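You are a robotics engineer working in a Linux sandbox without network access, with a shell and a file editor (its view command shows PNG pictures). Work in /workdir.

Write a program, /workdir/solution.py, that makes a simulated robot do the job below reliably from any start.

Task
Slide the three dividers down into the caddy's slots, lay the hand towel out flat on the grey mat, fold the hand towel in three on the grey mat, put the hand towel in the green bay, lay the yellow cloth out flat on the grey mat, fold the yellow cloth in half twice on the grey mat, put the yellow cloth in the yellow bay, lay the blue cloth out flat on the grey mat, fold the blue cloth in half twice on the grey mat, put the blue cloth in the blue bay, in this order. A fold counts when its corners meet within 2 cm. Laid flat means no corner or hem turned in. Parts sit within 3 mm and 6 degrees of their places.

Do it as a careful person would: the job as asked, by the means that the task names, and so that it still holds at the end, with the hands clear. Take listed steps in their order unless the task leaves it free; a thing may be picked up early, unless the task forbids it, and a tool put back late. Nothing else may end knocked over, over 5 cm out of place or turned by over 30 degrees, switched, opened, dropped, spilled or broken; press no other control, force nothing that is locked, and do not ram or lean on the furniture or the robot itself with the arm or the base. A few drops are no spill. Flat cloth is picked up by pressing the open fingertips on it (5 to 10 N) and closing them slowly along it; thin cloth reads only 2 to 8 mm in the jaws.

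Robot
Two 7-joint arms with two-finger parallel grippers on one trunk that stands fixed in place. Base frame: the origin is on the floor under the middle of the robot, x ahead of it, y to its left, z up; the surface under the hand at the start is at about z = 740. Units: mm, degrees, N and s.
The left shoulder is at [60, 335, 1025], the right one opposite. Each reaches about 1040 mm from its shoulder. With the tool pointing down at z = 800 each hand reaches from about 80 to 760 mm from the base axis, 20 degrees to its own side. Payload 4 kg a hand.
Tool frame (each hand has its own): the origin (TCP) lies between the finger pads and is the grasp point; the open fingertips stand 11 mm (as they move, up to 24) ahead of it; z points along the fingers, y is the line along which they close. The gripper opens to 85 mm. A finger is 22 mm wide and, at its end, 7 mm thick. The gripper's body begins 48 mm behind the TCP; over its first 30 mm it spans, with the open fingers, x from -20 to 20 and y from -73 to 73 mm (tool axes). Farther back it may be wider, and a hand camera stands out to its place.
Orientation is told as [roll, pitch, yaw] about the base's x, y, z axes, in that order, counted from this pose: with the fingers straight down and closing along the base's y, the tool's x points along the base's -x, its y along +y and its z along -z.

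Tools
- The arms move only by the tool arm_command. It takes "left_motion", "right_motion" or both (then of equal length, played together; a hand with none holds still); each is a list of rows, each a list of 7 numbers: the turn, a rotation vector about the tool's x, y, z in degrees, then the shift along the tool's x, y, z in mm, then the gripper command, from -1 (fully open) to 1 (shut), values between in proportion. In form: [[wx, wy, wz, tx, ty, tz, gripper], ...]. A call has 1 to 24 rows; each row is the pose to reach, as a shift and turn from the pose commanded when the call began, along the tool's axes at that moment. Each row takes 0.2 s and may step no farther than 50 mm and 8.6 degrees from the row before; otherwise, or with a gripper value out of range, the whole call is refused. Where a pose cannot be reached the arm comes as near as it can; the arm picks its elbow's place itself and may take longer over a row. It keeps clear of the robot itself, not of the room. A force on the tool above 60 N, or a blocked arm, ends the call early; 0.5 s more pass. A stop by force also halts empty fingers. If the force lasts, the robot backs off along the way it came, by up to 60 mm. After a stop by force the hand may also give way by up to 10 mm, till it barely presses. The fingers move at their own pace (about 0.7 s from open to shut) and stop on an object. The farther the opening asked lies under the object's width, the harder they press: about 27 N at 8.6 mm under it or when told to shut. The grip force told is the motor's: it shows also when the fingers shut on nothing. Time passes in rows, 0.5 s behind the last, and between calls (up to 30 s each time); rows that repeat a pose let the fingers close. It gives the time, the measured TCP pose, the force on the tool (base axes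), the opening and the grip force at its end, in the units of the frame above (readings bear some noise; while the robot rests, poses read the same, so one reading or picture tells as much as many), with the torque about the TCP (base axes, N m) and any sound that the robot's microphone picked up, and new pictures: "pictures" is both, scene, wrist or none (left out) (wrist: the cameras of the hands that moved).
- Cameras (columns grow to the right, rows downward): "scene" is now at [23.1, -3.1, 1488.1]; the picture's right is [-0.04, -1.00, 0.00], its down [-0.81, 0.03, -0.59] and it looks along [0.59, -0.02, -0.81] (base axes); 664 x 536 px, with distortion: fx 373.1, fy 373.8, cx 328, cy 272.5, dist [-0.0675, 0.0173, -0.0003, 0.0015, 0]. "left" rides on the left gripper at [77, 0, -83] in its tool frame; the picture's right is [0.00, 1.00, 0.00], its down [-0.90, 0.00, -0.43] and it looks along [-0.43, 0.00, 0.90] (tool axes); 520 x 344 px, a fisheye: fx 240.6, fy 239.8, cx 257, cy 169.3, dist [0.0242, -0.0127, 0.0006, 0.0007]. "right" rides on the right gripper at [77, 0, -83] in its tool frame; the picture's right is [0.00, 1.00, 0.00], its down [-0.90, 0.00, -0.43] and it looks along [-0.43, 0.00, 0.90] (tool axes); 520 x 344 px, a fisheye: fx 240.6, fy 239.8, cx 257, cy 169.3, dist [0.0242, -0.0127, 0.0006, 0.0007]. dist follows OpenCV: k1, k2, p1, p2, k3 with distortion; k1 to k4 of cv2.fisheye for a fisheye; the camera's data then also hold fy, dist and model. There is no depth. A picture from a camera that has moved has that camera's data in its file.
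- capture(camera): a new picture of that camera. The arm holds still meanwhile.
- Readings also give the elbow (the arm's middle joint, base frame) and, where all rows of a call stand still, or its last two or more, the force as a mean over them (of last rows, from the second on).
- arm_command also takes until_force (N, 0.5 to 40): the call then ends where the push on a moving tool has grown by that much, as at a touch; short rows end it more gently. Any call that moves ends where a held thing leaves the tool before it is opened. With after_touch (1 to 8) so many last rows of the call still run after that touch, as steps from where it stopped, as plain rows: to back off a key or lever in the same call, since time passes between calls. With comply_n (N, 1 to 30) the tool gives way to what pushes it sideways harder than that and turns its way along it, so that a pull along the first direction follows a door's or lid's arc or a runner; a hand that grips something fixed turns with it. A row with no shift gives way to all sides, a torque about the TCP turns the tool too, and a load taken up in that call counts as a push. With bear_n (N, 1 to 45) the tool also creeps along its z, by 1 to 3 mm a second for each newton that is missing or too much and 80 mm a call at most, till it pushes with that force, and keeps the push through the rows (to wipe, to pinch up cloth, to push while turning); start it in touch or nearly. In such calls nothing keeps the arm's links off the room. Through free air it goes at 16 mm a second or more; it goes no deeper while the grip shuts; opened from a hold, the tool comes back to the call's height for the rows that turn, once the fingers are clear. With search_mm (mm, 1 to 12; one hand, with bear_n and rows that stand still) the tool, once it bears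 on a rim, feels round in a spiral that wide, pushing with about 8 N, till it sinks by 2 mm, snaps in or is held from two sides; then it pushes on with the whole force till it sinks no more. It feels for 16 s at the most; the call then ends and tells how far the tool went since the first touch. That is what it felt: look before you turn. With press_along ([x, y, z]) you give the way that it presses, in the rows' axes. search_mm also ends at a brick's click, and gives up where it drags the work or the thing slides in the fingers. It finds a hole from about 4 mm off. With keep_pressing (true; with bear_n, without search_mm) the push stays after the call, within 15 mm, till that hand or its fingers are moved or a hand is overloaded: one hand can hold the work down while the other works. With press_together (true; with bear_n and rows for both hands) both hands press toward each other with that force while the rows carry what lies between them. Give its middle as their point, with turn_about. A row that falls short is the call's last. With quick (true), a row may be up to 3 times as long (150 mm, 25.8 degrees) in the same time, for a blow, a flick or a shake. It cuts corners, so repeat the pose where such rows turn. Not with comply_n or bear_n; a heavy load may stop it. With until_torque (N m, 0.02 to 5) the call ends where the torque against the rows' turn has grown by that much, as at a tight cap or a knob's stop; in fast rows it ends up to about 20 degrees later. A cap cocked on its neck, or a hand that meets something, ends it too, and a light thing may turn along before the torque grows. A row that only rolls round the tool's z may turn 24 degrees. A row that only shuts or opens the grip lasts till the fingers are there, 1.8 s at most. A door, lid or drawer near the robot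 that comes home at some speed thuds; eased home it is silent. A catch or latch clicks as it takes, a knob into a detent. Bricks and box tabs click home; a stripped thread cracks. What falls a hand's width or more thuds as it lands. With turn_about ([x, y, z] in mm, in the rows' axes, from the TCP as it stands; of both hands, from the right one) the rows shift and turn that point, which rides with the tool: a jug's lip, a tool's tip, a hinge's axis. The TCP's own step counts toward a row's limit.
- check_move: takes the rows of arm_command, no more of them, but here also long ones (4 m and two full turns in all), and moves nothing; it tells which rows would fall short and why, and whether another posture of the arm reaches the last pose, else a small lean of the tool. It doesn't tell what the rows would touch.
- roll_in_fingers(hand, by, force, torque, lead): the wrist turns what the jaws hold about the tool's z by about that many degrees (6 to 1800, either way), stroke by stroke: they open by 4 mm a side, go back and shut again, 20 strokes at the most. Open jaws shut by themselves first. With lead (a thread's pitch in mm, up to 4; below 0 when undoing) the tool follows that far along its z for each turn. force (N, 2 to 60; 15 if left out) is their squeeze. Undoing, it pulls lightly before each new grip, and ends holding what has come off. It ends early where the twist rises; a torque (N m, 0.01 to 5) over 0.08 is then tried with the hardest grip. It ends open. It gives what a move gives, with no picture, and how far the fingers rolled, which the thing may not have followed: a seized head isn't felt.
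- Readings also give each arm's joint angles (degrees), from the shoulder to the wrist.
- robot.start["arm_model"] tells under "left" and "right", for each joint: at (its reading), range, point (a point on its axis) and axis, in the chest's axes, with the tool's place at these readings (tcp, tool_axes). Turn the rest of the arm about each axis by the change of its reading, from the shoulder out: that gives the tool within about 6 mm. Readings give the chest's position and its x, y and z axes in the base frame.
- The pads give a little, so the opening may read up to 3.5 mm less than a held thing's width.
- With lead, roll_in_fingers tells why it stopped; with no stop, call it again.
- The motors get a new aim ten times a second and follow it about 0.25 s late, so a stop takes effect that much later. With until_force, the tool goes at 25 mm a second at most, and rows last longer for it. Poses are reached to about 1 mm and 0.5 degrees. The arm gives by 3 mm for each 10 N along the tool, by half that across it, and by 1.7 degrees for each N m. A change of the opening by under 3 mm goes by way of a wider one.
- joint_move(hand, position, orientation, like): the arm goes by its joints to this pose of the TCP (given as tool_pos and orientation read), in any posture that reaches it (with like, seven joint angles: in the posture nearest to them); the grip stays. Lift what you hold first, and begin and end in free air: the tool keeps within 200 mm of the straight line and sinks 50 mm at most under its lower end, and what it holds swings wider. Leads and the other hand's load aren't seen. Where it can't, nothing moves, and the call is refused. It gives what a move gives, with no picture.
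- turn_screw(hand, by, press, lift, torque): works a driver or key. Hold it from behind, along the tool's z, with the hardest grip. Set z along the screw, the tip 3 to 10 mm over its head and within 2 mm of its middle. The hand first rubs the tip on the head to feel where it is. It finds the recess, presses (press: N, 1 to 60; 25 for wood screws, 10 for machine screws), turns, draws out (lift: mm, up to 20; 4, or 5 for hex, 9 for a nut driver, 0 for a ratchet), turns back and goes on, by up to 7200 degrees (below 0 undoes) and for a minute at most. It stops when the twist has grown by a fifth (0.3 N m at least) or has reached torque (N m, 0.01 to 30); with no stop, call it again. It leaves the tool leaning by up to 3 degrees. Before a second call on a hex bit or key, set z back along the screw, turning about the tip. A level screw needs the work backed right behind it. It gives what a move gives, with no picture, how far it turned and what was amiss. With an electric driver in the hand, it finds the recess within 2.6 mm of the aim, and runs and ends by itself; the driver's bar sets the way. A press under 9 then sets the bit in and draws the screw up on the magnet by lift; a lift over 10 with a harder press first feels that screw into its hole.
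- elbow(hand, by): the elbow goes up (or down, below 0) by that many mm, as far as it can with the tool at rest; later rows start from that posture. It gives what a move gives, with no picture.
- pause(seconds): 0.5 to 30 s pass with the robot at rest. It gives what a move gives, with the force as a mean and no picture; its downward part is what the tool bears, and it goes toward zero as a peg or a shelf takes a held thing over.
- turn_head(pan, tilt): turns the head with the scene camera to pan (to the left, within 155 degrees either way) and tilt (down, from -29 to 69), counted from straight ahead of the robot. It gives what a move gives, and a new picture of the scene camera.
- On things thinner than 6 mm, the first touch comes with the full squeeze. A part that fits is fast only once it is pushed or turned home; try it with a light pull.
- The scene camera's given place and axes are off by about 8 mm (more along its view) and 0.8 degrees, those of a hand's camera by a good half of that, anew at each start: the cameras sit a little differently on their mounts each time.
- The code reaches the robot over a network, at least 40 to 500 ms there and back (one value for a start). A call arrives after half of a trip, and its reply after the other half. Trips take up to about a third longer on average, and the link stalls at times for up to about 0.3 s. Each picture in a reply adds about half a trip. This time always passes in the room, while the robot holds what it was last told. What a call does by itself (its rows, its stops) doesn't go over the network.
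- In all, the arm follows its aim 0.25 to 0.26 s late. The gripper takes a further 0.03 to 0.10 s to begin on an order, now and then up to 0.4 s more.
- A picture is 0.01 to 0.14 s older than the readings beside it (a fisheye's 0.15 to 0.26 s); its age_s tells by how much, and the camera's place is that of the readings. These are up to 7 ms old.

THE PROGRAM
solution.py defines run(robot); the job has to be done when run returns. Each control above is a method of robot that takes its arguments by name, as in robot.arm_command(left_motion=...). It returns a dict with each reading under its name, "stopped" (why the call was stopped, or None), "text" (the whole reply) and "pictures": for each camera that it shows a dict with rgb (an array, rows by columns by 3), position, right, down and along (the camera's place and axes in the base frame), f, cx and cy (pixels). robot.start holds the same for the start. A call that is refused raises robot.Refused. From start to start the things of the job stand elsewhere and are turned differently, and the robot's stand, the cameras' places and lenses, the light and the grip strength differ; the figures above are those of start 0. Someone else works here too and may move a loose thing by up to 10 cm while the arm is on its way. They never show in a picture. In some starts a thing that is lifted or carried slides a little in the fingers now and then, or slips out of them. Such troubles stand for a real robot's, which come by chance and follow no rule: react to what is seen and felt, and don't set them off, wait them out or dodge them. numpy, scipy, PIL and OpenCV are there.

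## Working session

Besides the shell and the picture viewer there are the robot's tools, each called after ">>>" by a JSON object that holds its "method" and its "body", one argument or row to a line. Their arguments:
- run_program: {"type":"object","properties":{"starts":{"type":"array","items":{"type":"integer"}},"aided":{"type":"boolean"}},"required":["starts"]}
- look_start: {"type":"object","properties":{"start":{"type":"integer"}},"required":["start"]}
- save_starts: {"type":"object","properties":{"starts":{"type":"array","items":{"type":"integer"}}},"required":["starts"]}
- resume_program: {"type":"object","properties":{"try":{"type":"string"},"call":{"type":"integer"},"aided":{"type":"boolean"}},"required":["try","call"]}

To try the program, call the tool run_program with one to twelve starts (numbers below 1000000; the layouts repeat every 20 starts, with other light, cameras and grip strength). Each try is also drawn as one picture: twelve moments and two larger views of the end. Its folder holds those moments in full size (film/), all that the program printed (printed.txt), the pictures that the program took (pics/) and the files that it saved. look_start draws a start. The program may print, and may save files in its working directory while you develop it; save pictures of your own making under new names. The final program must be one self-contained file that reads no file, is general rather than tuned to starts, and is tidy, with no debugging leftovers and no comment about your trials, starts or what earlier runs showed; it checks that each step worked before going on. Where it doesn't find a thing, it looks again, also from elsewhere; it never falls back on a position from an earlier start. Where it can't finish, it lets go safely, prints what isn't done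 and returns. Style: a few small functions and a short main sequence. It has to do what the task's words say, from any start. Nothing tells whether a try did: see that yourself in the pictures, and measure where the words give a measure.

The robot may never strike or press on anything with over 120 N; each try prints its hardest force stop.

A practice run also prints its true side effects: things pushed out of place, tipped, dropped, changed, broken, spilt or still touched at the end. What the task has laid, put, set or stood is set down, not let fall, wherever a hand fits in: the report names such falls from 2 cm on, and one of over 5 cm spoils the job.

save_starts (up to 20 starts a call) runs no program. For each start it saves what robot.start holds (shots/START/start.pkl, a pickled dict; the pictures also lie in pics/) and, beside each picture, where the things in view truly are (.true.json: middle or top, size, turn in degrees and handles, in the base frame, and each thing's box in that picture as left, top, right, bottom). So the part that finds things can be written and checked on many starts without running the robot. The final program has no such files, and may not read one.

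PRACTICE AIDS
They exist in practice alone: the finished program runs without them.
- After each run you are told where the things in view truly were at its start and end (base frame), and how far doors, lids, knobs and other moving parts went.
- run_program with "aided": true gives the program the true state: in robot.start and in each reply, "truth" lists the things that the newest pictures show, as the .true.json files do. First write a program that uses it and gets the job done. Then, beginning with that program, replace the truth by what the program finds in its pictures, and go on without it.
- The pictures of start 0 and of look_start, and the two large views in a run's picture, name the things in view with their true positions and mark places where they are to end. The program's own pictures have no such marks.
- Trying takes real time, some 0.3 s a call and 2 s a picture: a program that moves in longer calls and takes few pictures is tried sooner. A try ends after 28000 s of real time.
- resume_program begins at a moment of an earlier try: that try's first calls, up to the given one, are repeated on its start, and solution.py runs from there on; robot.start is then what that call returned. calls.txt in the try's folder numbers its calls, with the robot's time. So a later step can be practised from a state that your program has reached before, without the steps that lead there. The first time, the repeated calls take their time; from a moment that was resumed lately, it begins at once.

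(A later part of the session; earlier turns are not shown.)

```bash
cd /workdir && cat src/dividers.py src/dev.py
```

```text
# ---------------------------------------------------------------- the dividers

PLATE = np.array([86.0, 15.0])      # half the length and half the height of a divider
PLATE_GRASP = 24.0                  # the TCP's height over a held divider's middle
LEAN = 15.0                         # the hand leans along a divider by so much, which gives its camera a view of the caddy
PLATE_CARRY = 60.0                  # the height of a carried divider's lower edge over the mat
HANDY = np.array([420.0, 120.0])    # both hands work easily about here


def easiest(hand, poses):
    return min(poses, key=lambda pose: strain(hand, pose) + 0.01 * abs(wind(hand, pose) - 170))


def slot_frame(caddy, slot):
    """A slot's pose, with its yaw pointing at the post."""
    return np.array([*placed(caddy, slot[:2]), caddy[2] + bearing(POST - slot[:2])])


def bar_plainness(light, points, pose, breadth):
    """By what share a bar is darker than what lies beside it, all along, and than what lies beyond its ends.

    One end will do for a bar that is just as broad as a divider is high.
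    """
    def at(u, v):
        return lookup(light, points, placed(pose, np.stack(np.broadcast_arrays(u, v), -1)))

    along, ends = np.linspace(-76, 76, 20), np.array([-1.0, 1.0])
    beside = np.minimum(at(along, breadth / 2 + 4), at(along, -breadth / 2 - 4))
    beyond = 1.3 * (1 - np.median(at(along, 0)) / at(94 * ends, 0))
    return min(np.percentile(1 - at(along, 0) / beside, 30), beyond.max() if 28 < breadth < 31 else beyond.min())


def dark_bars(room, view, points, height, breadths):
    """Dark bars as long as a divider, as (pose, breadth, plainness); the caddy's walls and filled slots are left out."""
    def bar(p, breadth):
        u, v = np.moveaxis(np.abs(p), -1, 0)
        inside, beside = (u < 86) & (v < breadth / 2), (u < 100) & (v < breadth / 2 + 8)
        return inside - (beside & ~inside) * 0.8 * inside.sum() / (beside & ~inside).sum()

    usable = view.clear.copy()
    for spot in room.walls():
        post = [at_height(spot + (u, v), room.mat + z) for u in (-7, 7) for v in (-7, 7) for z in (0, RIM + 2)]
        cv2.fillConvexPoly(usable, cv2.convexHull(np.int32(view.project(post))), 0)
    level, cell = at_height(points, room.mat + height), points[1, 0, 0] - points[0, 0, 0]
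    light = view.sample(lightness(view.rgb), level, 1)
    vivid = light + view.sample(np.ptp(view.rgb, axis=-1) * np.float32(0.7), level)
    dark = np.clip((darkness(light, cell) - 0.22) / 0.3, 0, 1) * view.sample(usable, level) * room.on_mat(points)
    found = [matches(dark, points, lambda p: bar(p, breadth), (104, 104), range(0, 180, 3)) for breadth in breadths]
    bars = []
    for _ in range(8):
        (pose, score), breadth = max(zip((peak(points, *maps) for maps in found), breadths), key=lambda f: f[0][1])
        if score < 0.2:
            break
        for scores, turns in found:
            scores[(np.abs(local(pose, points)) < (130, 22)).all(-1) & (np.abs(wrap(turns - pose[2], 180)) < 20)] = 0
        pose, half, _ = fit_box(dark, points, pose, np.array([86.5, breadth / 2]), give=(0, 1))
        bars.append((pose, 2 * abs(half[1]), bar_plainness(vivid, points, pose, 2 * abs(half[1]))))
    return sorted(bars, key=lambda bar: -bar[2])


def bars_below(room, hand, spot):
    """Looks straight down on a spot. Gives the view and the bars in it that may be dividers, standing or fallen."""
    rig, points = room.rig, grid(spot[:2] - 150, spot[:2] + 150, 1.5)
    poses = [rig.overlook(hand, at_height(spot, room.mat + 20), 250, yaw, pitch) for yaw in (spot[2], spot[2] + 180) for pitch in (0, 10)]
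    rig.travel({hand: easiest(hand, poses)}, room.mat + 110, opening=OPEN, rest=1)
    view = rig.look(hand)
    return view, ([bar for bar in dark_bars(room, view, points, RIM - 2, (5, 14)) if bar[1] < 20 and bar[2] > 0.08]
                  + [bar for bar in dark_bars(room, view, points, 8, (28,)) if 20 < bar[1] < 38 and bar[2] > 0.3])


def look_at_bar(room, hand, guess):
    """Looks straight down on a divider near guess. Gives its pose and its breadth, or None.

    A fallen one comes first, unless a standing one leaves no room for the fingers. A faint bar must show its face from aside.
    """
    def aside(bar):
        return abs(local(bar[0], view.origin)[1])

    def stands(bar):
        return bar[1] < 11 + 0.14 * aside(bar)

    def rank(bar):
        hemmed = any(stands(near) and (np.abs(local(bar[0], near[0])) < (120, 60)).all() for near in bars)
        return aside(bar) + (0 if stands(bar) else 200 if hemmed else -200)

    def shows_face(pose):
        beside = bars_below(room, hand, np.array([*placed(pose, (0, 40)), pose[2]]))[1]
        return any(bar[2] > 0.33 and (np.abs(local(pose, bar[0])) < (25, 12)).all() for bar in beside)

    for _ in range(4):
        view, bars = bars_below(room, hand, guess)
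        bars = [bar for bar in bars if bar[2] > 0.22] or [bar for bar in bars[:1] if stands(bar) and shows_face(bar[0])]
        if not bars:
            return None
        pose, breadth, _ = min(bars, key=rank)
        if (np.abs(local(pose, guess)) < (25, 10)).all():
            return pose, breadth
        guess = pose
    return None


def find_divider(room, hints):
    """A divider that is not home yet: the hand to take it with, its pose and its breadth seen from above."""
    view = room.rig.look("scene")
    room.map_mat(view)
    guesses = [bar[0] for bar in dark_bars(room, view, grid((200, -500), (950, 700), 2.5), 17, (12, 26))[:3]]
    for guess in hints + guesses + [np.array([*placed(room.caddy, mid), room.caddy[2] + 90]) for mid, _ in BAYS.values()]:
        hand = min(HANDS, key=lambda h: length(guess[:2] - SHOULDER[h][:2]))
        room.park(other(hand))
        found = look_at_bar(room, hand, guess)
        if found:
            return hand, *found
    raise Trouble("no divider is to be seen")


def holding_pose(hand, pose, z, lean):
    """A hand's pose for an upright divider with its middle at pose and z, leaning along it toward the shoulder."""
    yaws = (pose[2], pose[2] + 180)
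    return easiest(hand, [np.array([*(pose[:2] + 0.4 * lean * heading(yaw)), z + PLATE_GRASP, 0, lean, yaw]) for yaw in yaws])


def holds_divider(rig, hand):
    return rig.holds(hand) and 1.5 < rig.width(hand) < 6


def holds_edges(rig, hand):
    return rig.holds(hand) and 25 < rig.width(hand) < 33


def clamp_bar(room, hand, pose, wish):
    """Straddles a fallen divider about so far along it, feels for what it lies on and shuts; anything else is let go again."""
    def crowding(along):
        return ((np.abs(local(pose, np.vstack([room.walls(), placed(room.caddy, POST)])) - (along, 0)) < (24, 43)).all(1)).sum()

    rig, along = room.rig, min(range(-60, 61, 10), key=lambda along: abs(along - wish) + 200 * crowding(along))
    above = easiest(hand, [np.array([*placed(pose, (along, 0)), room.mat + 85, 0, 0, yaw]) for yaw in (pose[2], pose[2] + 180)])
    rig.move({hand: above}, opening=46)
    rig.move({hand: shifted(above, dz=-72)}, speed=25, until_force=3)
    rig.grip([hand], 0, rows=8, bear_n=2)
    if not holds_divider(rig, hand) and not holds_edges(rig, hand):
        rig.grip([hand], 46)
    rig.move({hand: shifted(rig.pose(hand), dz=42)}, speed=60)


def pull_bar(room, hand, pose):
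    """Takes a standing divider by its faces and draws it up; anything else is let go again."""
    rig, hold = room.rig, holding_pose(hand, pose, room.mat + FLOOR + PLATE[1], LEAN)
    rig.move({hand: shifted(hold, dz=28)}, opening=26)
    if not rig.move({hand: hold}, speed=25, until_force=5):
        rig.grip([hand], 0, rows=4)
    if not holds_divider(rig, hand):
        rig.grip([hand], 26)
    rig.move({hand: shifted(rig.pose(hand), dz=42)}, speed=100)


def lay_bar(room, hand, spot):
    """Lays a divider that is held by its edges flat on the free mat, along x."""
    rig = room.rig
    above = easiest(hand, [np.array([*spot, room.mat + 60, 0, 0, yaw]) for yaw in (0, 180)])
    if not rig.travel({hand: above}, room.mat + 85, speed=150):
        rig.move({hand: shifted(above, dz=-45)}, speed=25, until_force=3)
    rig.grip([hand], 46)
    rig.move({hand: shifted(rig.pose(hand), dz=60)})


def hand_over(room, pose):
    """The left hand lifts a divider that lies flat along x by its edges, and the right one takes it by its faces."""
    rig = room.rig
    pose = np.array([*pose[:2], wrap(pose[2], 180)])
    clamp_bar(room, "left", pose, 50)
    if not holds_edges(rig, "left"):
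        raise Trouble("the fallen divider was missed")
    slant = np.sqrt(0.5)
    middle = at_height(pose[:2], room.mat + 60)
    giver = np.array([*middle + (50, 20.5 * slant, 20.5 * slant), 45, 0, 180])
    taker = np.array([*middle + (-10, -PLATE_GRASP * slant, PLATE_GRASP * slant), 45, 0, 0])
    ready = shifted(taker, dy=-35, dz=35)
    if rig.move({"left": giver}, speed=100):
        raise Trouble("the fallen divider slipped")
    rig.travel({"right": shifted(ready, dy=-50, dz=50)}, room.mat + 140, opening=30)
    rig.move({"right": [ready, taker]}, speed=60)
    rig.grip(["right"], 0, rows=5)
    rig.grip(["left"], 48)
    rig.move({"left": shifted(giver, dy=70, dz=70)}, speed=100)
    room.park("left")
    rig.move({"right": np.array([*middle[:2], room.mat + PLATE_CARRY + 40, 0, 0, 0])}, speed=100)


def take_divider(room, hints):
    """Takes a divider upright, from its holder or from where it fell. Gives the hand."""
    rig = room.rig
    for along in (0, 35, -35, 0):
        room.park(*HANDS)
        if not room.sure:
            room.find_caddy()
        hand, pose, breadth = find_divider(room, hints)
        spot = room.free_spot((125, 70), HANDY)
        if hand == "left" and breadth > 26 and abs(wrap(pose[2], 180)) < 15 and length(pose[:2] - spot) < 160:
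            hand_over(room, pose)
            return "right"
        if breadth < 10:
            pull_bar(room, hand, pose)
        else:
            clamp_bar(room, hand, pose, along)
        if holds_divider(rig, hand):
            return hand
        if holds_edges(rig, hand):
            lay_bar(room, hand, spot)
            hints = []
    raise Trouble("a divider could not be taken up")


def plate_in_plane(view, frame, z):
    """A divider in the upright plane through frame: how far along it, how high and at what slope, and how plainly."""
    def rim(p):
        beyond = (np.abs(p) - PLATE).max(-1) - 0.5
        return np.where(np.abs(beyond) < 5, -np.sign(beyond), 0)

    points = grid((-160, -50), (160, 50), 1.0)
    light = view.sample(lightness(view.rgb), at_height(placed(frame, points * [1, 0]), z + points[..., 1]), 1)
    dark = np.clip((darkness(light, 1.0) - 0.1) / 0.45, 0, 1)
    rough, _ = peak(points, *matches(dark, points, rim, (95, 60), range(-24, 25, 2)))
    pose, _, contrast = fit_box(dark, points, rough, PLATE + 0.7)
    return pose + [0, z, 0], contrast


def side_views(room, hand, frame, height):
    """Poses from which a hand's camera sees the faces of a divider that stands at frame."""
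    return [room.rig.overlook(hand, at_height(placed([*frame[:2], yaw], (0, side * 175)), room.mat + height), 215, yaw)
            for yaw in (frame[2], frame[2] + 180) for side in (-1, 1)]


def carry_divider(room, hand, frame):
    rig = room.rig
    hover = holding_pose(hand, frame, room.mat + PLATE_CARRY + PLATE[1], LEAN * (rig.pose(hand)[4] > LEAN / 2))
    if not holds_divider(rig, hand) or rig.travel({hand: hover}, hover[2], speed=160, rest=1) or not holds_divider(rig, hand):
        raise Trouble("the divider is not in the fingers")


def inspect_grasp(room, hand):
    """Shows the held divider to the other hand. Gives the TCP's place in its frame and the pitch that levels it."""
    rig, watcher = room.rig, other(hand)
    carry_divider(room, hand, np.array([*room.free_spot((125, 70), HANDY), 0]))
    now = rig.pose(hand)
    frame = now[[0, 1, 5]]
    poses = [pose for pose in side_views(room, watcher, frame, PLATE_CARRY - 15) if (pose[1] - now[1]) * SIDE[watcher] > 0]
    rig.travel({watcher: easiest(watcher, poses)}, room.mat + 130, opening=OPEN, rest=1)
    seen, contrast = plate_in_plane(rig.look(watcher), frame, now[2] - PLATE_GRASP)
    room.park(watcher)
    if contrast < 0.3:
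        raise Trouble("the divider is not seen in the hand")
    return local(seen, (0, now[2])), now[4] + seen[2]


def push_in(room, hand, slot, grasp, overshoot):
    """Tips one end of the held divider into its slot, slides it up to the post, levels it and pushes it home."""
    def carrying(along, z, slope):
        """The hand's pose that has the divider's middle so far toward the post, at z, with that end sloping up."""
        ahead, up = placed([0, z, facing * slope], grasp[0])
        spot = placed(frame, (along + facing * ahead, 0))
        return np.array([*spot, up, 0, grasp[1] - facing * slope, frame[2] + 90 - 90 * facing])

    rig = room.rig
    carry_divider(room, hand, slot_frame(room.caddy, slot))
    room.sight_caddy(hand)
    frame = slot_frame(room.caddy, slot)
    facing = np.sign(heading(rig.pose(hand)[5]) @ heading(frame[2]))
    home, rim = room.mat + FLOOR + PLATE[1], room.mat + RIM + PLATE[1]
    rig.move({hand: carrying(-3, rim + 9, -3)}, speed=60)
    stopped = rig.move({hand: [carrying(-3, rim - 0.5, -3), carrying(overshoot, rim - 0.5, -3),
                               carrying(overshoot, rim - 4, 0), carrying(0, rim - 8, 0)]}, speed=14, rest=2)
    if not stopped and rig.force(hand)[2] < 6:
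        rig.move({hand: carrying(0, home - 5, 0)}, speed=20, until_force=12)
        if rig.pose(hand)[2] < carrying(0, home + 4, 0)[2]:
            rig.grip([hand], 24)
    rig.move({hand: shifted(rig.pose(hand), dz=50)}, speed=60, rest=1)
    if rig.opening[hand] == 0:
        raise Trouble("the divider did not go in")


def seated(room, hand, slot):
    """Whether a hand's camera shows a divider level and at the bottom of this slot."""
    frame, home = slot_frame(room.caddy, slot), room.mat + FLOOR + PLATE[1]
    pose = min(side_views(room, hand, frame, FLOOR + PLATE[1]),
               key=lambda p: 10 * strain(hand, p) + length(p[:2] - room.caddy[:2]) + abs(wrap(p[5] - room.rig.pose(hand)[5])))
    room.rig.travel({hand: pose}, room.mat + 110, opening=OPEN, rest=1)
    view = room.sight_caddy(hand)
    (_, z, slope), contrast = plate_in_plane(view, slot_frame(room.caddy, slot), home)
    return contrast > 0.22 and abs(z - home) < 3.5 and abs(slope) < 1.6


def fit_divider(room, slot):
    """Puts a divider into a slot; one that may have stuck there or slipped on the way is looked for first."""
    hand, hints = "left", []
    for overshoot in (1.0, 2.0, 0.0, 1.0, 3.0, -1.0) * 2:
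        try:
            if not holds_divider(room.rig, hand):
                hand = take_divider(room, hints)
            grasp = inspect_grasp(room, hand)
            if not room.sure:
                room.find_caddy()
            hints = [slot_frame(room.caddy, slot)]
            push_in(room, hand, slot, grasp, overshoot)
            if seated(room, hand, slot):
                return room.filled.append(slot)
        except Trouble as trouble:
            print("Trying again:", trouble)
            if room.rig.opening[hand] == 0:
                hints = [room.rig.pose(hand)[[0, 1, 5]], *hints]
    raise Trouble("a slot is still empty")


# ---- development only
import pickle, time, sys, os, builtins, traceback
np.set_printoptions(suppress=True, precision=1, linewidth=220)
_log = open("log.txt", "w"); _t0 = time.time(); _n = [0]; _clock = [0.0]
_fails = [0]; MAX_FAILS = [1000]
def print(*a, **k):
    if a and a[0] == "Trying again:":
        _fails[0] += 1
        if _fails[0] > MAX_FAILS[0]:
            builtins.print("GIVING UP", *a, file=_log, flush=True); raise SystemError("dev: too many troubles")
    builtins.print("[%d %.0fs r%.0f]" % (_n[0], _clock[0], time.time() - _t0), *a, file=_log, flush=True)
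class Spy:
    def __init__(self, robot):
        self._r = robot; self.start = robot.start; self.Refused = robot.Refused; self.truth = robot.start.get("truth"); self.calls = open("spy.txt", "w")
    def __getattr__(self, name):
        f = getattr(self._r, name)
        def call(**k):
            _n[0] += 1
            r = f(**k)
            _clock[0] = r.get("clock", _clock[0])
            if r.get("truth"): self.truth = r["truth"]
            if name == "capture":
                return r
            if name != "check_move":
                builtins.print(_n[0], name, {a: (len(b) if "motion" in a else b) for a, b in k.items()}, r.get("clock"), *[(r[h + "_tool_pos"], r[h + "_orientation"], r[h + "_contact_force"], r[h + "_width"], r[h + "_grasp_force"], r[h + "_joint angles"]) for h in HANDS if h + "_motion" in k or k.get("hand") == h], r["stopped"], file=self.calls, flush=True)
                odd = [l for l in r["text"].split("\n") if not l.startswith(("left", "right", "clock", "chest", "head", "stopped in row", "stops so far", "hardest press"))]
                if odd: print("TEXT", odd)
                if r["stopped"] and "as much as was asked" not in r["stopped"]: print("STOP", r["stopped"])
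            return r
        return call
os.makedirs("v", exist_ok=True)
_pic = Rig.picture
def _picture(self, camera):
    p = _pic(self, camera)
    pickle.dump((camera, p, self.mounts[camera], {k: v for k, v in self.last.items() if k not in ("pictures", "text", "arm_model")}, dict(self.opening)), open("v/%04d.pkl" % _n[0], "wb"))
    return p
Rig.picture = _picture
def save_state(room, tag):
    d = {k: v for k, v in room.__dict__.items() if k != "rig"}
    pickle.dump((d, room.rig.mounts, room.rig.seats, dict(room.rig.opening)), open("state_%s.pkl" % tag, "wb"))
    print("STATE", tag)
def load_state(robot, path):
    d, mounts, seats, opening = pickle.load(open(path, "rb"))
    rig = Rig.__new__(Rig); rig.robot = robot; rig.last = robot.start; rig.mounts, rig.seats, rig.opening = mounts, seats, opening
    rig.arms = {hand: Arm(robot.start['arm_model'][hand], robot.start['chest position']) for hand in HANDS}
    room = Room(rig); room.__dict__.update(d)
    if "left_tool_pos" not in rig.last:
        rig.last = robot.pause(seconds=0.5)
    return room
START = int(os.getcwd().split("start")[-1].split("_")[0]) if "start" in os.getcwd() else 0
os.makedirs("o", exist_ok=True)
def draw(outline, tag, marks=()):
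    v, pts = outline.view, grid(outline.middle - 220, outline.middle + 219, 1.0)
    im = np.ascontiguousarray(v.sample(v.rgb, at_height(pts, 744))[::-1, ::-1, ::-1])
    px = lambda p: tuple(int(x) for x in (pts[-1, -1] - p)[::-1])
    for c in outline.corners():
        if c.score > 0.05:
            cv2.putText(im, "%d" % (100 * c.score), px(c.tip + 24 * unit(c.tip - outline.middle) + (-6, 12)), 0, 0.7, (0, 0, 0), 2)
    for m in marks:
        cv2.circle(im, px(np.asarray(m)[:2]), 10, (255, 0, 255), 1)
    cv2.putText(im, "%d:%d" % (START, _n[0]), (5, 25), 0, 0.9, (255, 255, 255), 2)
    cv2.putText(im, tag, (5, 430), 0, 0.85, (0, 0, 255), 2)
    cv2.imwrite("o/%04d.png" % _n[0], im)
LAST = [None]; TAG = [""]
_trace = trace
def trace(room, view, *a):
    o = _trace(room, view, *a)
    if o: o.view = view; LAST[0] = o
    return o
_view_bay = view_bay; BAY_VIEW = [None]
def view_bay(room, colour):
    BAY_VIEW[0] = _view_bay(room, colour); print("BAYVIEW", colour, room.caddy); return BAY_VIEW[0]
_trace_in_bay = trace_in_bay
def trace_in_bay(room, colour):
    o = _trace_in_bay(room, colour)
    if o:
        o.view = BAY_VIEW[0]; LAST[0] = o
        print("INBAY", colour, o.sides(), "misfit %.1f seams %.3f" % (o.misfit(), o.seams()), "at", local(room.caddy, o.middle) - BAYS[colour][0], room.in_bay(colour, o.rim, 4).all())
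    else: print("INBAY", colour, None)
    return o
_pinch = pinch
def pinch(room, aims, jaw, *more, **k):
    if LAST[0]: draw(LAST[0], TAG[0], aims.values())
    try:
        _pinch(room, aims, jaw, *more, **k)
    finally:
        print("PINCH", TAG[0], {h: (a[[0, 1, 3, 5]].round().tolist(), room.rig.width(h)) for h, a in aims.items()})
_clash = Rig.clash
def _c(self, goals):
    d = _clash(self, goals)
    if d > -5: print("CLASH", round(d), {h: (np.round(self.pose(h)).tolist(), np.round(g[-1]).tolist()) for h, g in goals.items()})
    return d
Rig.clash = _c
_route = Rig.route
def _r(self, goals):
    paths, d = _route(self, goals)
    if d > 3: print("ROUTE", round(d), [np.round(self.pose(h)).tolist() for h in HANDS], {h: np.round(g).tolist() for h, g in goals.items()})
    return paths, d
Rig.route = _r
def logged(name):
    f = globals()[name]
    def g(*a, **k):
        r = f(*a, **k); print(name, r); return r
    globals()[name] = g
for _name in ("plate_in_plane", "look_at_bar", "seated"): logged(_name)
def run(robot):
    try:
        dev(Spy(robot))
    except Exception:
        print("dev stop" if "dev: too" in traceback.format_exc() else traceback.format_exc()[-700:]); builtins.print(traceback.format_exc()[-80:])
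```

```bash
cd /workdir && cat exp/e8.py tools/lib.py tools/seq.py tools/om.py; ls tools /tmp/*.py; ls -d runs/*019* | head -20
```

```text
import glob
RNG = np.random.default_rng(START + 19); CAP = [1480]; PRACTICE = {}; PENDING = [None]; STYLE = ["A"]; REPAIR = [None]
class TimeUp(Exception): pass
def label(im, tag):
    im = np.ascontiguousarray(im[..., ::-1])
    cv2.putText(im, "%d:%d" % (START, _n[0]), (5, 22), 0, 0.8, (255, 255, 255), 2); cv2.putText(im, tag, (3, 432), 0, 0.72, (0, 0, 255), 2)
    cv2.imwrite("o/%04d.png" % _n[0], im)
def flat(view, middle, z, half, size=440):
    pts = grid(middle - half, middle + half, 2 * half / (size - 1))
    return view.sample(view.rgb, at_height(pts, z))[::-1, ::-1]
def bandit(names, file):
    lines = [l.split() for f in glob.glob(os.getcwd().split("_start")[0] + "_start*/" + file) for l in open(f)]
    def sample(name):
        results = [int(l[1]) for l in lines if len(l) == 2 and l[0] == name]
        return RNG.beta(1 + 0.5 * sum(results), 1 + 0.5 * (len(results) - sum(results)))
    return max(names, key=sample)

# ---- finishing lays:  inset (None: one finger on the mat), aside, back lean, back step
STYLES = {"A": (None, 19, 0, 0), "W": (None, 40, 0, 0), "U9": (9, 17, 15, 8), "U16": (16, 17, 15, 8), "V9": (9, 17, 0, 0), "X9": (9, 17, 30, 14)}
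UJAW = 44
def edge_holds(room, colour, outline):
    figure = outline.figure(90); inset, aside = STYLES[STYLE[0]][:2]; USED[0] = STYLE[0]
    for a, b in zip(figure, np.roll(figure, -1, 0)):
        blunt = max(outline.lack(a), outline.lack(b))
        held = length((a + b) / 2 - room.let_go) < 90
        worth = 30 * np.exp(-np.clip(blunt, 3, 12) / 6 - np.abs(length(b - a) - SIZES[colour]).min() / 12 - 1.3 * held)
        out = bearing(b - a) - 90
        yield worth, [at_edge(p, out) if inset is None else Pinch(p - (inset + UJAW) * heading(out), out, UJAW, 0.5)
                      for p in (a + aside * unit(b - a), b - aside * unit(b - a))]
USED = [None]
def laying_out(room, colour, aims, first):
    (long, short), (line, span) = SIZES[colour], line_of(aims)
    inset, aside, back_lean, back = STYLES[USED[0] or "A"]
    full = span + 2 * (ASIDE if aside < 30 else aside - 4)
    depth = short if full > 285 else long if abs(full - short) < 16 else length(SIZES[colour]) - 20
    ahead = sum(map(leans_to, aims.values())) @ heading(line - 90) > 0.5
    reverse = long == short and ahead == (inset is None)
    goal, way, run = (90, 0, 225) if full > 285 else (180, -90, 275) if reverse else (0, -90, 345)
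    if inset is not None and long != short and not ahead:
        goal, way, run = (90, 180, 225) if full > 285 else (180, -90, 345)
    breadth = max(full, short)
    middle = site(room, way, depth, breadth)
    hem = HEM if inset is None else inset + UJAW
    end = middle + (depth / 2 - hem) * heading(way)
    keys = slope(end, way, goal - line, depth - hem, run, 45 if inset is None else 15)
    if inset is not None:
        keys[-1:] = [(*end, 24, goal - line, -back_lean * 0.7), (*end - back * heading(way), 7, goal - line, -back_lean), (*end - back * heading(way), 6, goal - line, 0.5)]
    laying_out.way = way; laying_out.span = span; laying_out.full = full
    laying_out.flipped = np.sign(sum(placed([0, 0, goal - line], leans_to(a)) for a in aims.values()) @ heading(way)) < 0
    return course(aims, [first, *keys], way), box(middle, way, depth, breadth)
def unpinch(room, steps, speed):
    rig, way, back = room.rig, heading(laying_out.way), STYLES[USED[0]][3]
    carry(room, steps[:-3], speed)
    carry(room, steps[-3:], 70)
    rig.move({hand: shifted(rig.pose(hand), dz=-8) for hand in HANDS}, 25, until_force=4)
    rig.grip(HANDS, 0, rows=2, bear_n=6)
    rig.grip(HANDS, UJAW + 6, 12, lambda hand, gap: shifted(rig.pose(hand), *way * gap * (0.5 + back / (UJAW + 6))), bear_n=6)
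    room.let_go = centre(steps[-1])
    rig.move({hand: shifted(rig.pose(hand), dz=95) for hand in HANDS}, 120)
def spread_by_two(room, colour, aims):
    (line, span), hang = line_of(aims), length(SIZES[colour]) - HEM
    middle, spot, turn = centre(aims), room.free_spot((120, 150), WORK + (0, 90)), np.clip(line, 45, 135) - line
    keys = [(*middle + (spot - middle) * far, high * hang, turned * turn, 0)
            for far, high, turned in ((0.05, 0.25, 0.55), (0.15, 0.55, 1), (0.5, 1, 1), (1, 1, 1))]
    carry(room, course(abreast(aims, max(span - 12, 125)), keys, 0), 220)
    carry(room, course(abreast(aims, hang), keys[-1:], 0), 25, until_force=2)
    span = line_of({hand: fingertips(room.rig.pose(hand)) for hand in HANDS})[1] - 7
    steps, rim = laying_out(room, colour, abreast(aims, span), keys[-1])
    (lay if STYLES[USED[0] or "A"][0] is None else unpinch)(room, steps, 190)
    PENDING[0] = (USED[0] or "a", laying_out.way, round(laying_out.full), bool(laying_out.flipped))
    return rim
_spread = spread
def spread(room, colour, outline):
    thin = colour != "green"
    STYLE[0], USED[0] = bandit(list(STYLES), "thin.txt") if thin else bandit(["A", "U9", "U16"], "towel.txt"), None
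    near = outline.area / SIZES[colour].prod() > 0.86 and outline.misfit() < 30
    TAG[0] = "sp " + STYLE[0] if near else "spread"
    print("BEFORE", colour, [round(outline.lack(c)) for c in outline.figure(90)])
    return _spread(room, colour, outline)

# ---- corner repairs
def smooth_corner(room, colour, outline):
    rig, corner = room.rig, max(outline.figure(90), key=outline.lack)
    way, lack, kind = unit(corner - outline.middle), outline.lack(corner), bandit(["part1", "part3", "knead", "edge"], "repair.txt")
    TAG[0] = "R " + kind
    def slide(gap, start, rows):
        rig.grip(aims, gap, rows, lambda hand, g: shifted(rig.pose(hand), *way * (g - start) / 2), bear_n=6)
    inside = 2 * lack + 16
    if kind == "knead": pinches = [Pinch(corner - (lack + 11) * way, bearing(way), 48, -1)]
    elif kind == "edge": pinches = [Pinch(corner - (lack + 11) * way, bearing(way), 22, -3)]
    else: pinches = [Pinch(corner - inside * way, bearing(way), 3, -1.0 if kind == "part1" else -2.7)]
    cost, aims = plan(room, pinches, lambda aims: [aims] * 5)
    if cost > 30:
        raise Trouble("the cloth lies awkwardly")
    press(room, aims, pinches[0].jaw, 6)
    if kind == "knead":
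        slide(18, 48, 7); slide(78, 18, 14)
    elif kind == "edge":
        slide(min(22 + 2 * lack + 14, 72), 22, 11)
    else:
        slide(min(inside + 12, 75), 3, 12)
    REPAIR[0] = (kind, corner, lack, flat(outline.view, corner - 22 * way, room.mat + 2, 55, 220))
    return outline.rim

_view_cloth = view_cloth
def view_cloth(room, colour, rim=None, lowest=320):
    if _clock[0] > CAP[0] + 130 or _clock[0] > CAP[0] and not TAG[0].startswith(("F", "S")): raise TimeUp
    o = _view_cloth(room, colour, rim, lowest)
    share = o.area / SIZES[colour].prod()
    print("SEEN", colour, "after", TAG[0], o.sides(), "misfit", round(o.misfit(), 1), "share", round(share, 3), "at", o.middle.round(), "seams %.3f" % o.seams())
    pending, PENDING[0], repair, REPAIR[0] = PENDING[0], None, REPAIR[0], None
    if pending and share > 0.75:
        name, way, full, flipped = pending
        rl, rr, fr, fl = o.figure(way)
        depth = SIZES[colour].min() if full > 285 else SIZES[colour].max()
        miss = [length(o.nearest(p) - p) for p in (r + (depth - 1) * unit(f - r) for r, f in ((rl, fl), (rr, fr)))]
        print("LAID", colour, *pending, "miss", np.round(miss), "tail", np.round([o.lack(p) for p in (rl, rr)]), round(share, 2))
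        if name != "a":
            with open("thin.txt" if colour != "green" else "towel.txt", "a") as f:
                for m in miss: f.write("%s %d\n" % (name, m < 8))
    if repair:
        kind, corner, lack, before = repair
        now = min(o.figure(90), key=lambda c: length(c - corner))
        print("REPAIRED", colour, kind, "%.1f -> %.1f" % (lack, o.lack(now)), "moved %.1f" % length(now - corner))
        with open("repair.txt", "a") as f: f.write("%s %d\n" % (kind, o.lack(now) < 6.5 and length(now - corner) < 12))
        after = flat(o.view, corner - 22 * unit(corner - o.middle), room.mat + 2, 55, 220)
        im = np.ascontiguousarray(np.hstack([before, after])[..., ::-1])
        cv2.putText(im, "%d:%d %s %.0f>%.0f" % (START, _n[0], kind, lack, o.lack(now)), (3, 214), 0, 0.65, (0, 0, 255), 2)
        cv2.imwrite("o/rep%04d.png" % _n[0], im)
    if TAG[0].startswith(("F2", "F3")): draw(o, TAG[0] + " %d %d" % (o.sides()[[1, 3]].mean(), o.sides()[[0, 2]].mean()))
    TAG[0] = "-"
    return o
def side_view(room, hand, point, yaw, height=110, size=220, half=85):
    rig = room.rig
    pose = rig.overlook(hand, at_height(point, room.mat), height, yaw, -15, 43)
    if strain(hand, pose) > 10 or room.intrusions(balls(hand, pose)[:9]).max() > 0:
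        print("no side view", strain(hand, pose)); return np.zeros((size, size, 3), np.uint8)
    room.reach({hand: shifted(pose, dz=80)}, OPEN); rig.move({hand: pose}, 120, rest=1)
    view = rig.look(hand); u, v = view.project(at_height(point, room.mat + 8)).astype(int)
    return cv2.resize(cv2.getRectSubPix(view.rgb, (2 * half, 2 * half), (float(u), float(v))), (size, size), interpolation=cv2.INTER_CUBIC)[::-1, ::-1]

_next_step = next_step
def next_step(colour, outline, due, history):
    step, due = _next_step(colour, outline, due, history)
    if due == 1 and colour != "green" and (colour, "lay") not in PRACTICE and _clock[0] < CAP[0] - 330:
        PRACTICE[colour, "lay"] = 1; print("FLAT, practising")
        return spread, 0
    return step, due

# ---- stowing
THIN = [(36, 5), (36, 6.5), (42, 7), (48, 7), (48, 8), (30, 6)]
def practice(room, colour, outline, target):
    def route(aims):
        back, turn = centre(aims) - 25 * heading(outward), wrap(way - outward)
        keys = [(*target + ahead * heading(way), height, turn, 28) for ahead, height in path]
        return course(aims, [(*back, 0.7 * hang, 0, 10), (*back, depth + 35, 0, 10), *keys], way)
    spine = way = turn_to_bay(room, colour)[0]; hem, thickness = SPINES[colour]
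    rear_left, rear_right, front_right, front_left = outline.figure(spine)
    along, depth = unit(front_left - front_right), length(front_left + front_right - rear_left - rear_right) / 2
    outward, hang, first = bearing(along) - 90, depth - hem + 4, 11 - depth / 2
    path = [(first, depth + 35)] * 3 + [(first + k * (depth - hem), 18 + (hang - 14) * (1 - k ** 1.4)) for k in (0, 0.3, 0.55, 0.8, 1)]
    pinches = [at_edge(end, outward, hem, np.degrees(thickness / (hem + 8))) for end in (front_left - ASIDE * along, front_right + ASIDE * along)]
    cost, aims = plan(room, pinches, route, [HANDS[::-1] if spine else HANDS])
    if cost > 30:
        raise Trouble("the cloth lies awkwardly")
    pinch(room, aims, hem + 8, steepest=21)
    if min(map(room.rig.width, HANDS)) < thickness / 2 + 0.5:
        raise Trouble("not all layers are in the fingers")
    steps = route(aims)
    carry(room, steps[:-5], 130)
    lay(room, steps[-5:], 25, 34, until_force=10)
def sides_of(room, colour, outline):
    if colour == "green":
        return side_view(room, "left", outline.middle + (125, 0), 180)
    return side_view(room, "left", outline.middle + (-25, 60), -90, half=70)
_stow = stow; TILES = []
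def stow(room, colour, outline):
    half = 160 if colour == "green" else 95
    TILES[:] = [flat(outline.view, outline.middle, room.mat + 6, half, 220), sides_of(room, colour, outline)]
    if colour != "green": SPINES[colour] = THIN[RNG.integers(len(THIN))]
    if colour != "green" and PRACTICE.get(colour, 0) < 1 and _clock[0] < CAP[0]:
        PRACTICE[colour] = PRACTICE.get(colour, 0) + 1
        tag = TAG[0] = "S %g %g" % SPINES[colour]
        target = site(room, 90, 122, 150) + (0, 30)
        practice(room, colour, outline, target)
        outline = view_cloth(room, colour, box(target, 0, 125, 125))
        print("MOVED", colour, tag, "off", (outline.middle - target).round())
        after = [flat(outline.view, outline.middle, room.mat + 6, half, 220), sides_of(room, colour, outline)]
        label(np.vstack([np.hstack(TILES), np.hstack(after)]), tag); TILES[:] = after
        if not has_shape(outline, stages(colour)[-1]._replace(over=25, misfit=25, step=None)):
            raise Trouble("the stack came apart")
        SPINES[colour] = THIN[RNG.integers(len(THIN))]
    TAG[0] = "SR %g %g" % SPINES[colour]
    return _stow(room, colour, outline)
_is_stowed = is_stowed
def is_stowed(room, colour):
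    tag, ok = TAG[0], _is_stowed(room, colour)
    print("STOWED" if ok else "NOT-STOWED", colour, tag)
    bay, half = placed(room.caddy, BAYS[colour][0]), 190 if colour == "green" else 110
    top = flat(BAY_VIEW[0], bay, room.mat + 8, half, 220)
    side = side_view(room, "right", bay + (0, -125), 90, 140) if colour == "green" else side_view(room, "right", bay + (-50, 0), 0, 140, half=70)
    label(np.vstack([np.hstack(TILES), np.hstack([top, side])]), tag + (" ok" if ok else " NO"))
    if not ok and "fetch" not in PRACTICE and START % 2:
        PRACTICE["fetch"] = 1; TAG[0] = "-"
        return False
    return True
def tagged(name, tag):
    f = globals()[name]
    def g(*a, **k):
        if TAG[0] == "-" or tag == "fetch": TAG[0] = tag
        return f(*a, **k)
    globals()[name] = g
tagged("fold_in_half", "F1"); tagged("fold_again", "F2"); tagged("fold_in_three", "F3"); tagged("fetch", "fetch")

def dev(robot):
    room = Room(Rig(robot)); room.survey(); save_state(room, "survey")
    try:
        for slot in SLOTS: fit_divider(room, slot)
    except Trouble as t:
        print("DIVIDERS FAILED", t)
    print("DIVIDERS DONE")
    order = [["yellow", "green", "blue"], ["blue", "yellow", "green"], ["green", "blue", "yellow"]][START % 3]
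    try:
        for colour in order:
            TAG[0] = "-"
            try: put_away(room, colour)
            except Trouble as t: print("GAVE UP", colour, t)
    except TimeUp:
        print("time up")
    put_down(room, "blue"); let_go(room); room.rig.picture("scene")
import glob, pickle, os
for f in ['base','vision','rig','caddy','dividers','sight','cloth']:
    if os.path.exists(f'/workdir/src/{f}.py'): exec(open(f'/workdir/src/{f}.py').read())
np.set_printoptions(suppress=True,precision=1,linewidth=200)
def rundir(r): return '/workdir/runs/'+r if '_' in r else glob.glob('/workdir/runs/'+r+'*')[0]
def raw(run,n): return pickle.load(open(rundir(run)+'/v/%04d.pkl'%n,'rb'))
def load(run,n):
    cam,p,m,*_=raw(run,n); return View(p,m)
def numbers(run): return sorted(int(f[-8:-4]) for f in glob.glob(rundir(run)+'/v/*.pkl'))
def room_of(run):
    d, mounts, seats, opening = pickle.load(open(rundir(run)+'/state_survey.pkl','rb'))
    room = Room(None); room.__dict__.update(d); return room
import sys,re,glob
run=sys.argv[1]; only=sys.argv[2:]
for d in sorted(glob.glob('/workdir/runs/%s_start*'%run)):
    if only and d.split('start')[-1] not in only: continue
    out=[]; col=None
    for l in open(d+'/log.txt'):
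        t=re.match(r'\[(\d+) (\d+)s',l)
        if not t: continue
        if 'DIVIDERS' in l: out.append('DIV%s@%s'%('' if 'DONE' in l else 'FAIL',t[2]))
        m=re.search(r'SEEN (\w+) after (.*?) \[(.*?)\] misfit ([\d.]+) share ([\d.]+)',l)
        if m:
            if m[1]!=col: col=m[1]; out.append('\n   %s@%s'%(col,t[2]))
            sh=float(m[5]); s=[float(x) for x in m[3].split()]
            if m[2][0]=='R': out.append('<%s>'%m[2][2:])
            out.append('%d'%round(100*sh)+('/%.0f'%float(m[4]) if sh>0.93 else '')+('[%.0f %.0f %.0f %.0f/%.0f]'%(*s,float(m[4])) if m[2][0] in 'FS' else ''))
        m=re.search(r'PINCH (.*?) \{(.*)',l)
        if m: out.append(('.' if m[2].count(':')==1 else ':') if m[1]=='spread' else '<%s>'%m[1].replace('sp ',''))
        if 'Trying again' in l: out.append('!'+l.split('again: ')[1].strip().replace('the ','').replace(' ','_')[:14])
        if 'FLAT' in l: out.append('FLAT')
        if 'STOWED' in l: out.append(('NOT' if 'NOT' in l else '')+'STOWED@'+t[2])
    print(d.split('start')[-1],' '.join(out).replace(' . ','.').replace(' : ',':').replace(' <','<').replace('> ','>'))
import sys, cv2, numpy as np, glob
# usage: om.py run scale starts... -> rows of o/*.png per start
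run, sc = sys.argv[1], float(sys.argv[2]); rows=[]
cols=int(1800/(440*sc))
for s in sys.argv[3:]:
    s,_,rng=s.partition(':'); lo,hi=map(int,rng.split('-')) if rng else (0,99999)
    ims=[cv2.resize(cv2.resize(cv2.imread(f),(440,440)),None,fx=sc,fy=sc,interpolation=cv2.INTER_AREA) for f in sorted(glob.glob('/workdir/runs/%s_start%s/o/0*.png'%(run,s))) if lo<=int(f.split('/')[-1][:4])<=hi]
    for i in range(0,len(ims),cols): part=ims[i:i+cols]; rows.append(np.hstack(part+[part[0]*0]*(cols-len(part))))
cv2.imwrite('/workdir/view/m.png',np.vstack(rows))
/tmp/a.py
/tmp/a1.py
/tmp/a2.py
/tmp/a3.py
/tmp/a4.py
/tmp/a5.py
/tmp/a6.py
/tmp/b1.py
/tmp/b2.py
/tmp/b5.py
/tmp/b6.py
/tmp/bay.py
/tmp/c1.py
/tmp/c2.py
/tmp/col.py
/tmp/cp.py
/tmp/cq.py
/tmp/d1.py
/tmp/d2.py
/tmp/d3.py
/tmp/d4.py
/tmp/d5.py
/tmp/e2.py
/tmp/el.py
/tmp/hc.py
/tmp/ik.py
/tmp/pl.py
/tmp/pl2.py
/tmp/plates.py
/tmp/rt.py
/tmp/st.py
/tmp/t.py
/tmp/tw.py

tools:
acts.py
bays.py
bund.py
colstats.py
corners.py
dry.py
f2.py
fake.py
joints.py
lib.py
mont.py
moves.py
om.py
pick.py
pinchstat.py
pm.py
post.py
pv.py
sel.py
seq.py
t_cal.py
t_cal2.py
t_cal3.py
t_cal4.py
t_div.py
t_div2.py
t_fit.py
t_lean.py
t_scene.py
t_scene2.py
t_slot.py
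tucks.py
zo.py
runs/019_start401
runs/019_start402
runs/019_start403
runs/019_start404
runs/019_start405
runs/019_start406
runs/019_start407
runs/019_start408
runs/019_start409
runs/019_start410
runs/019_start411
runs/019_start412
```

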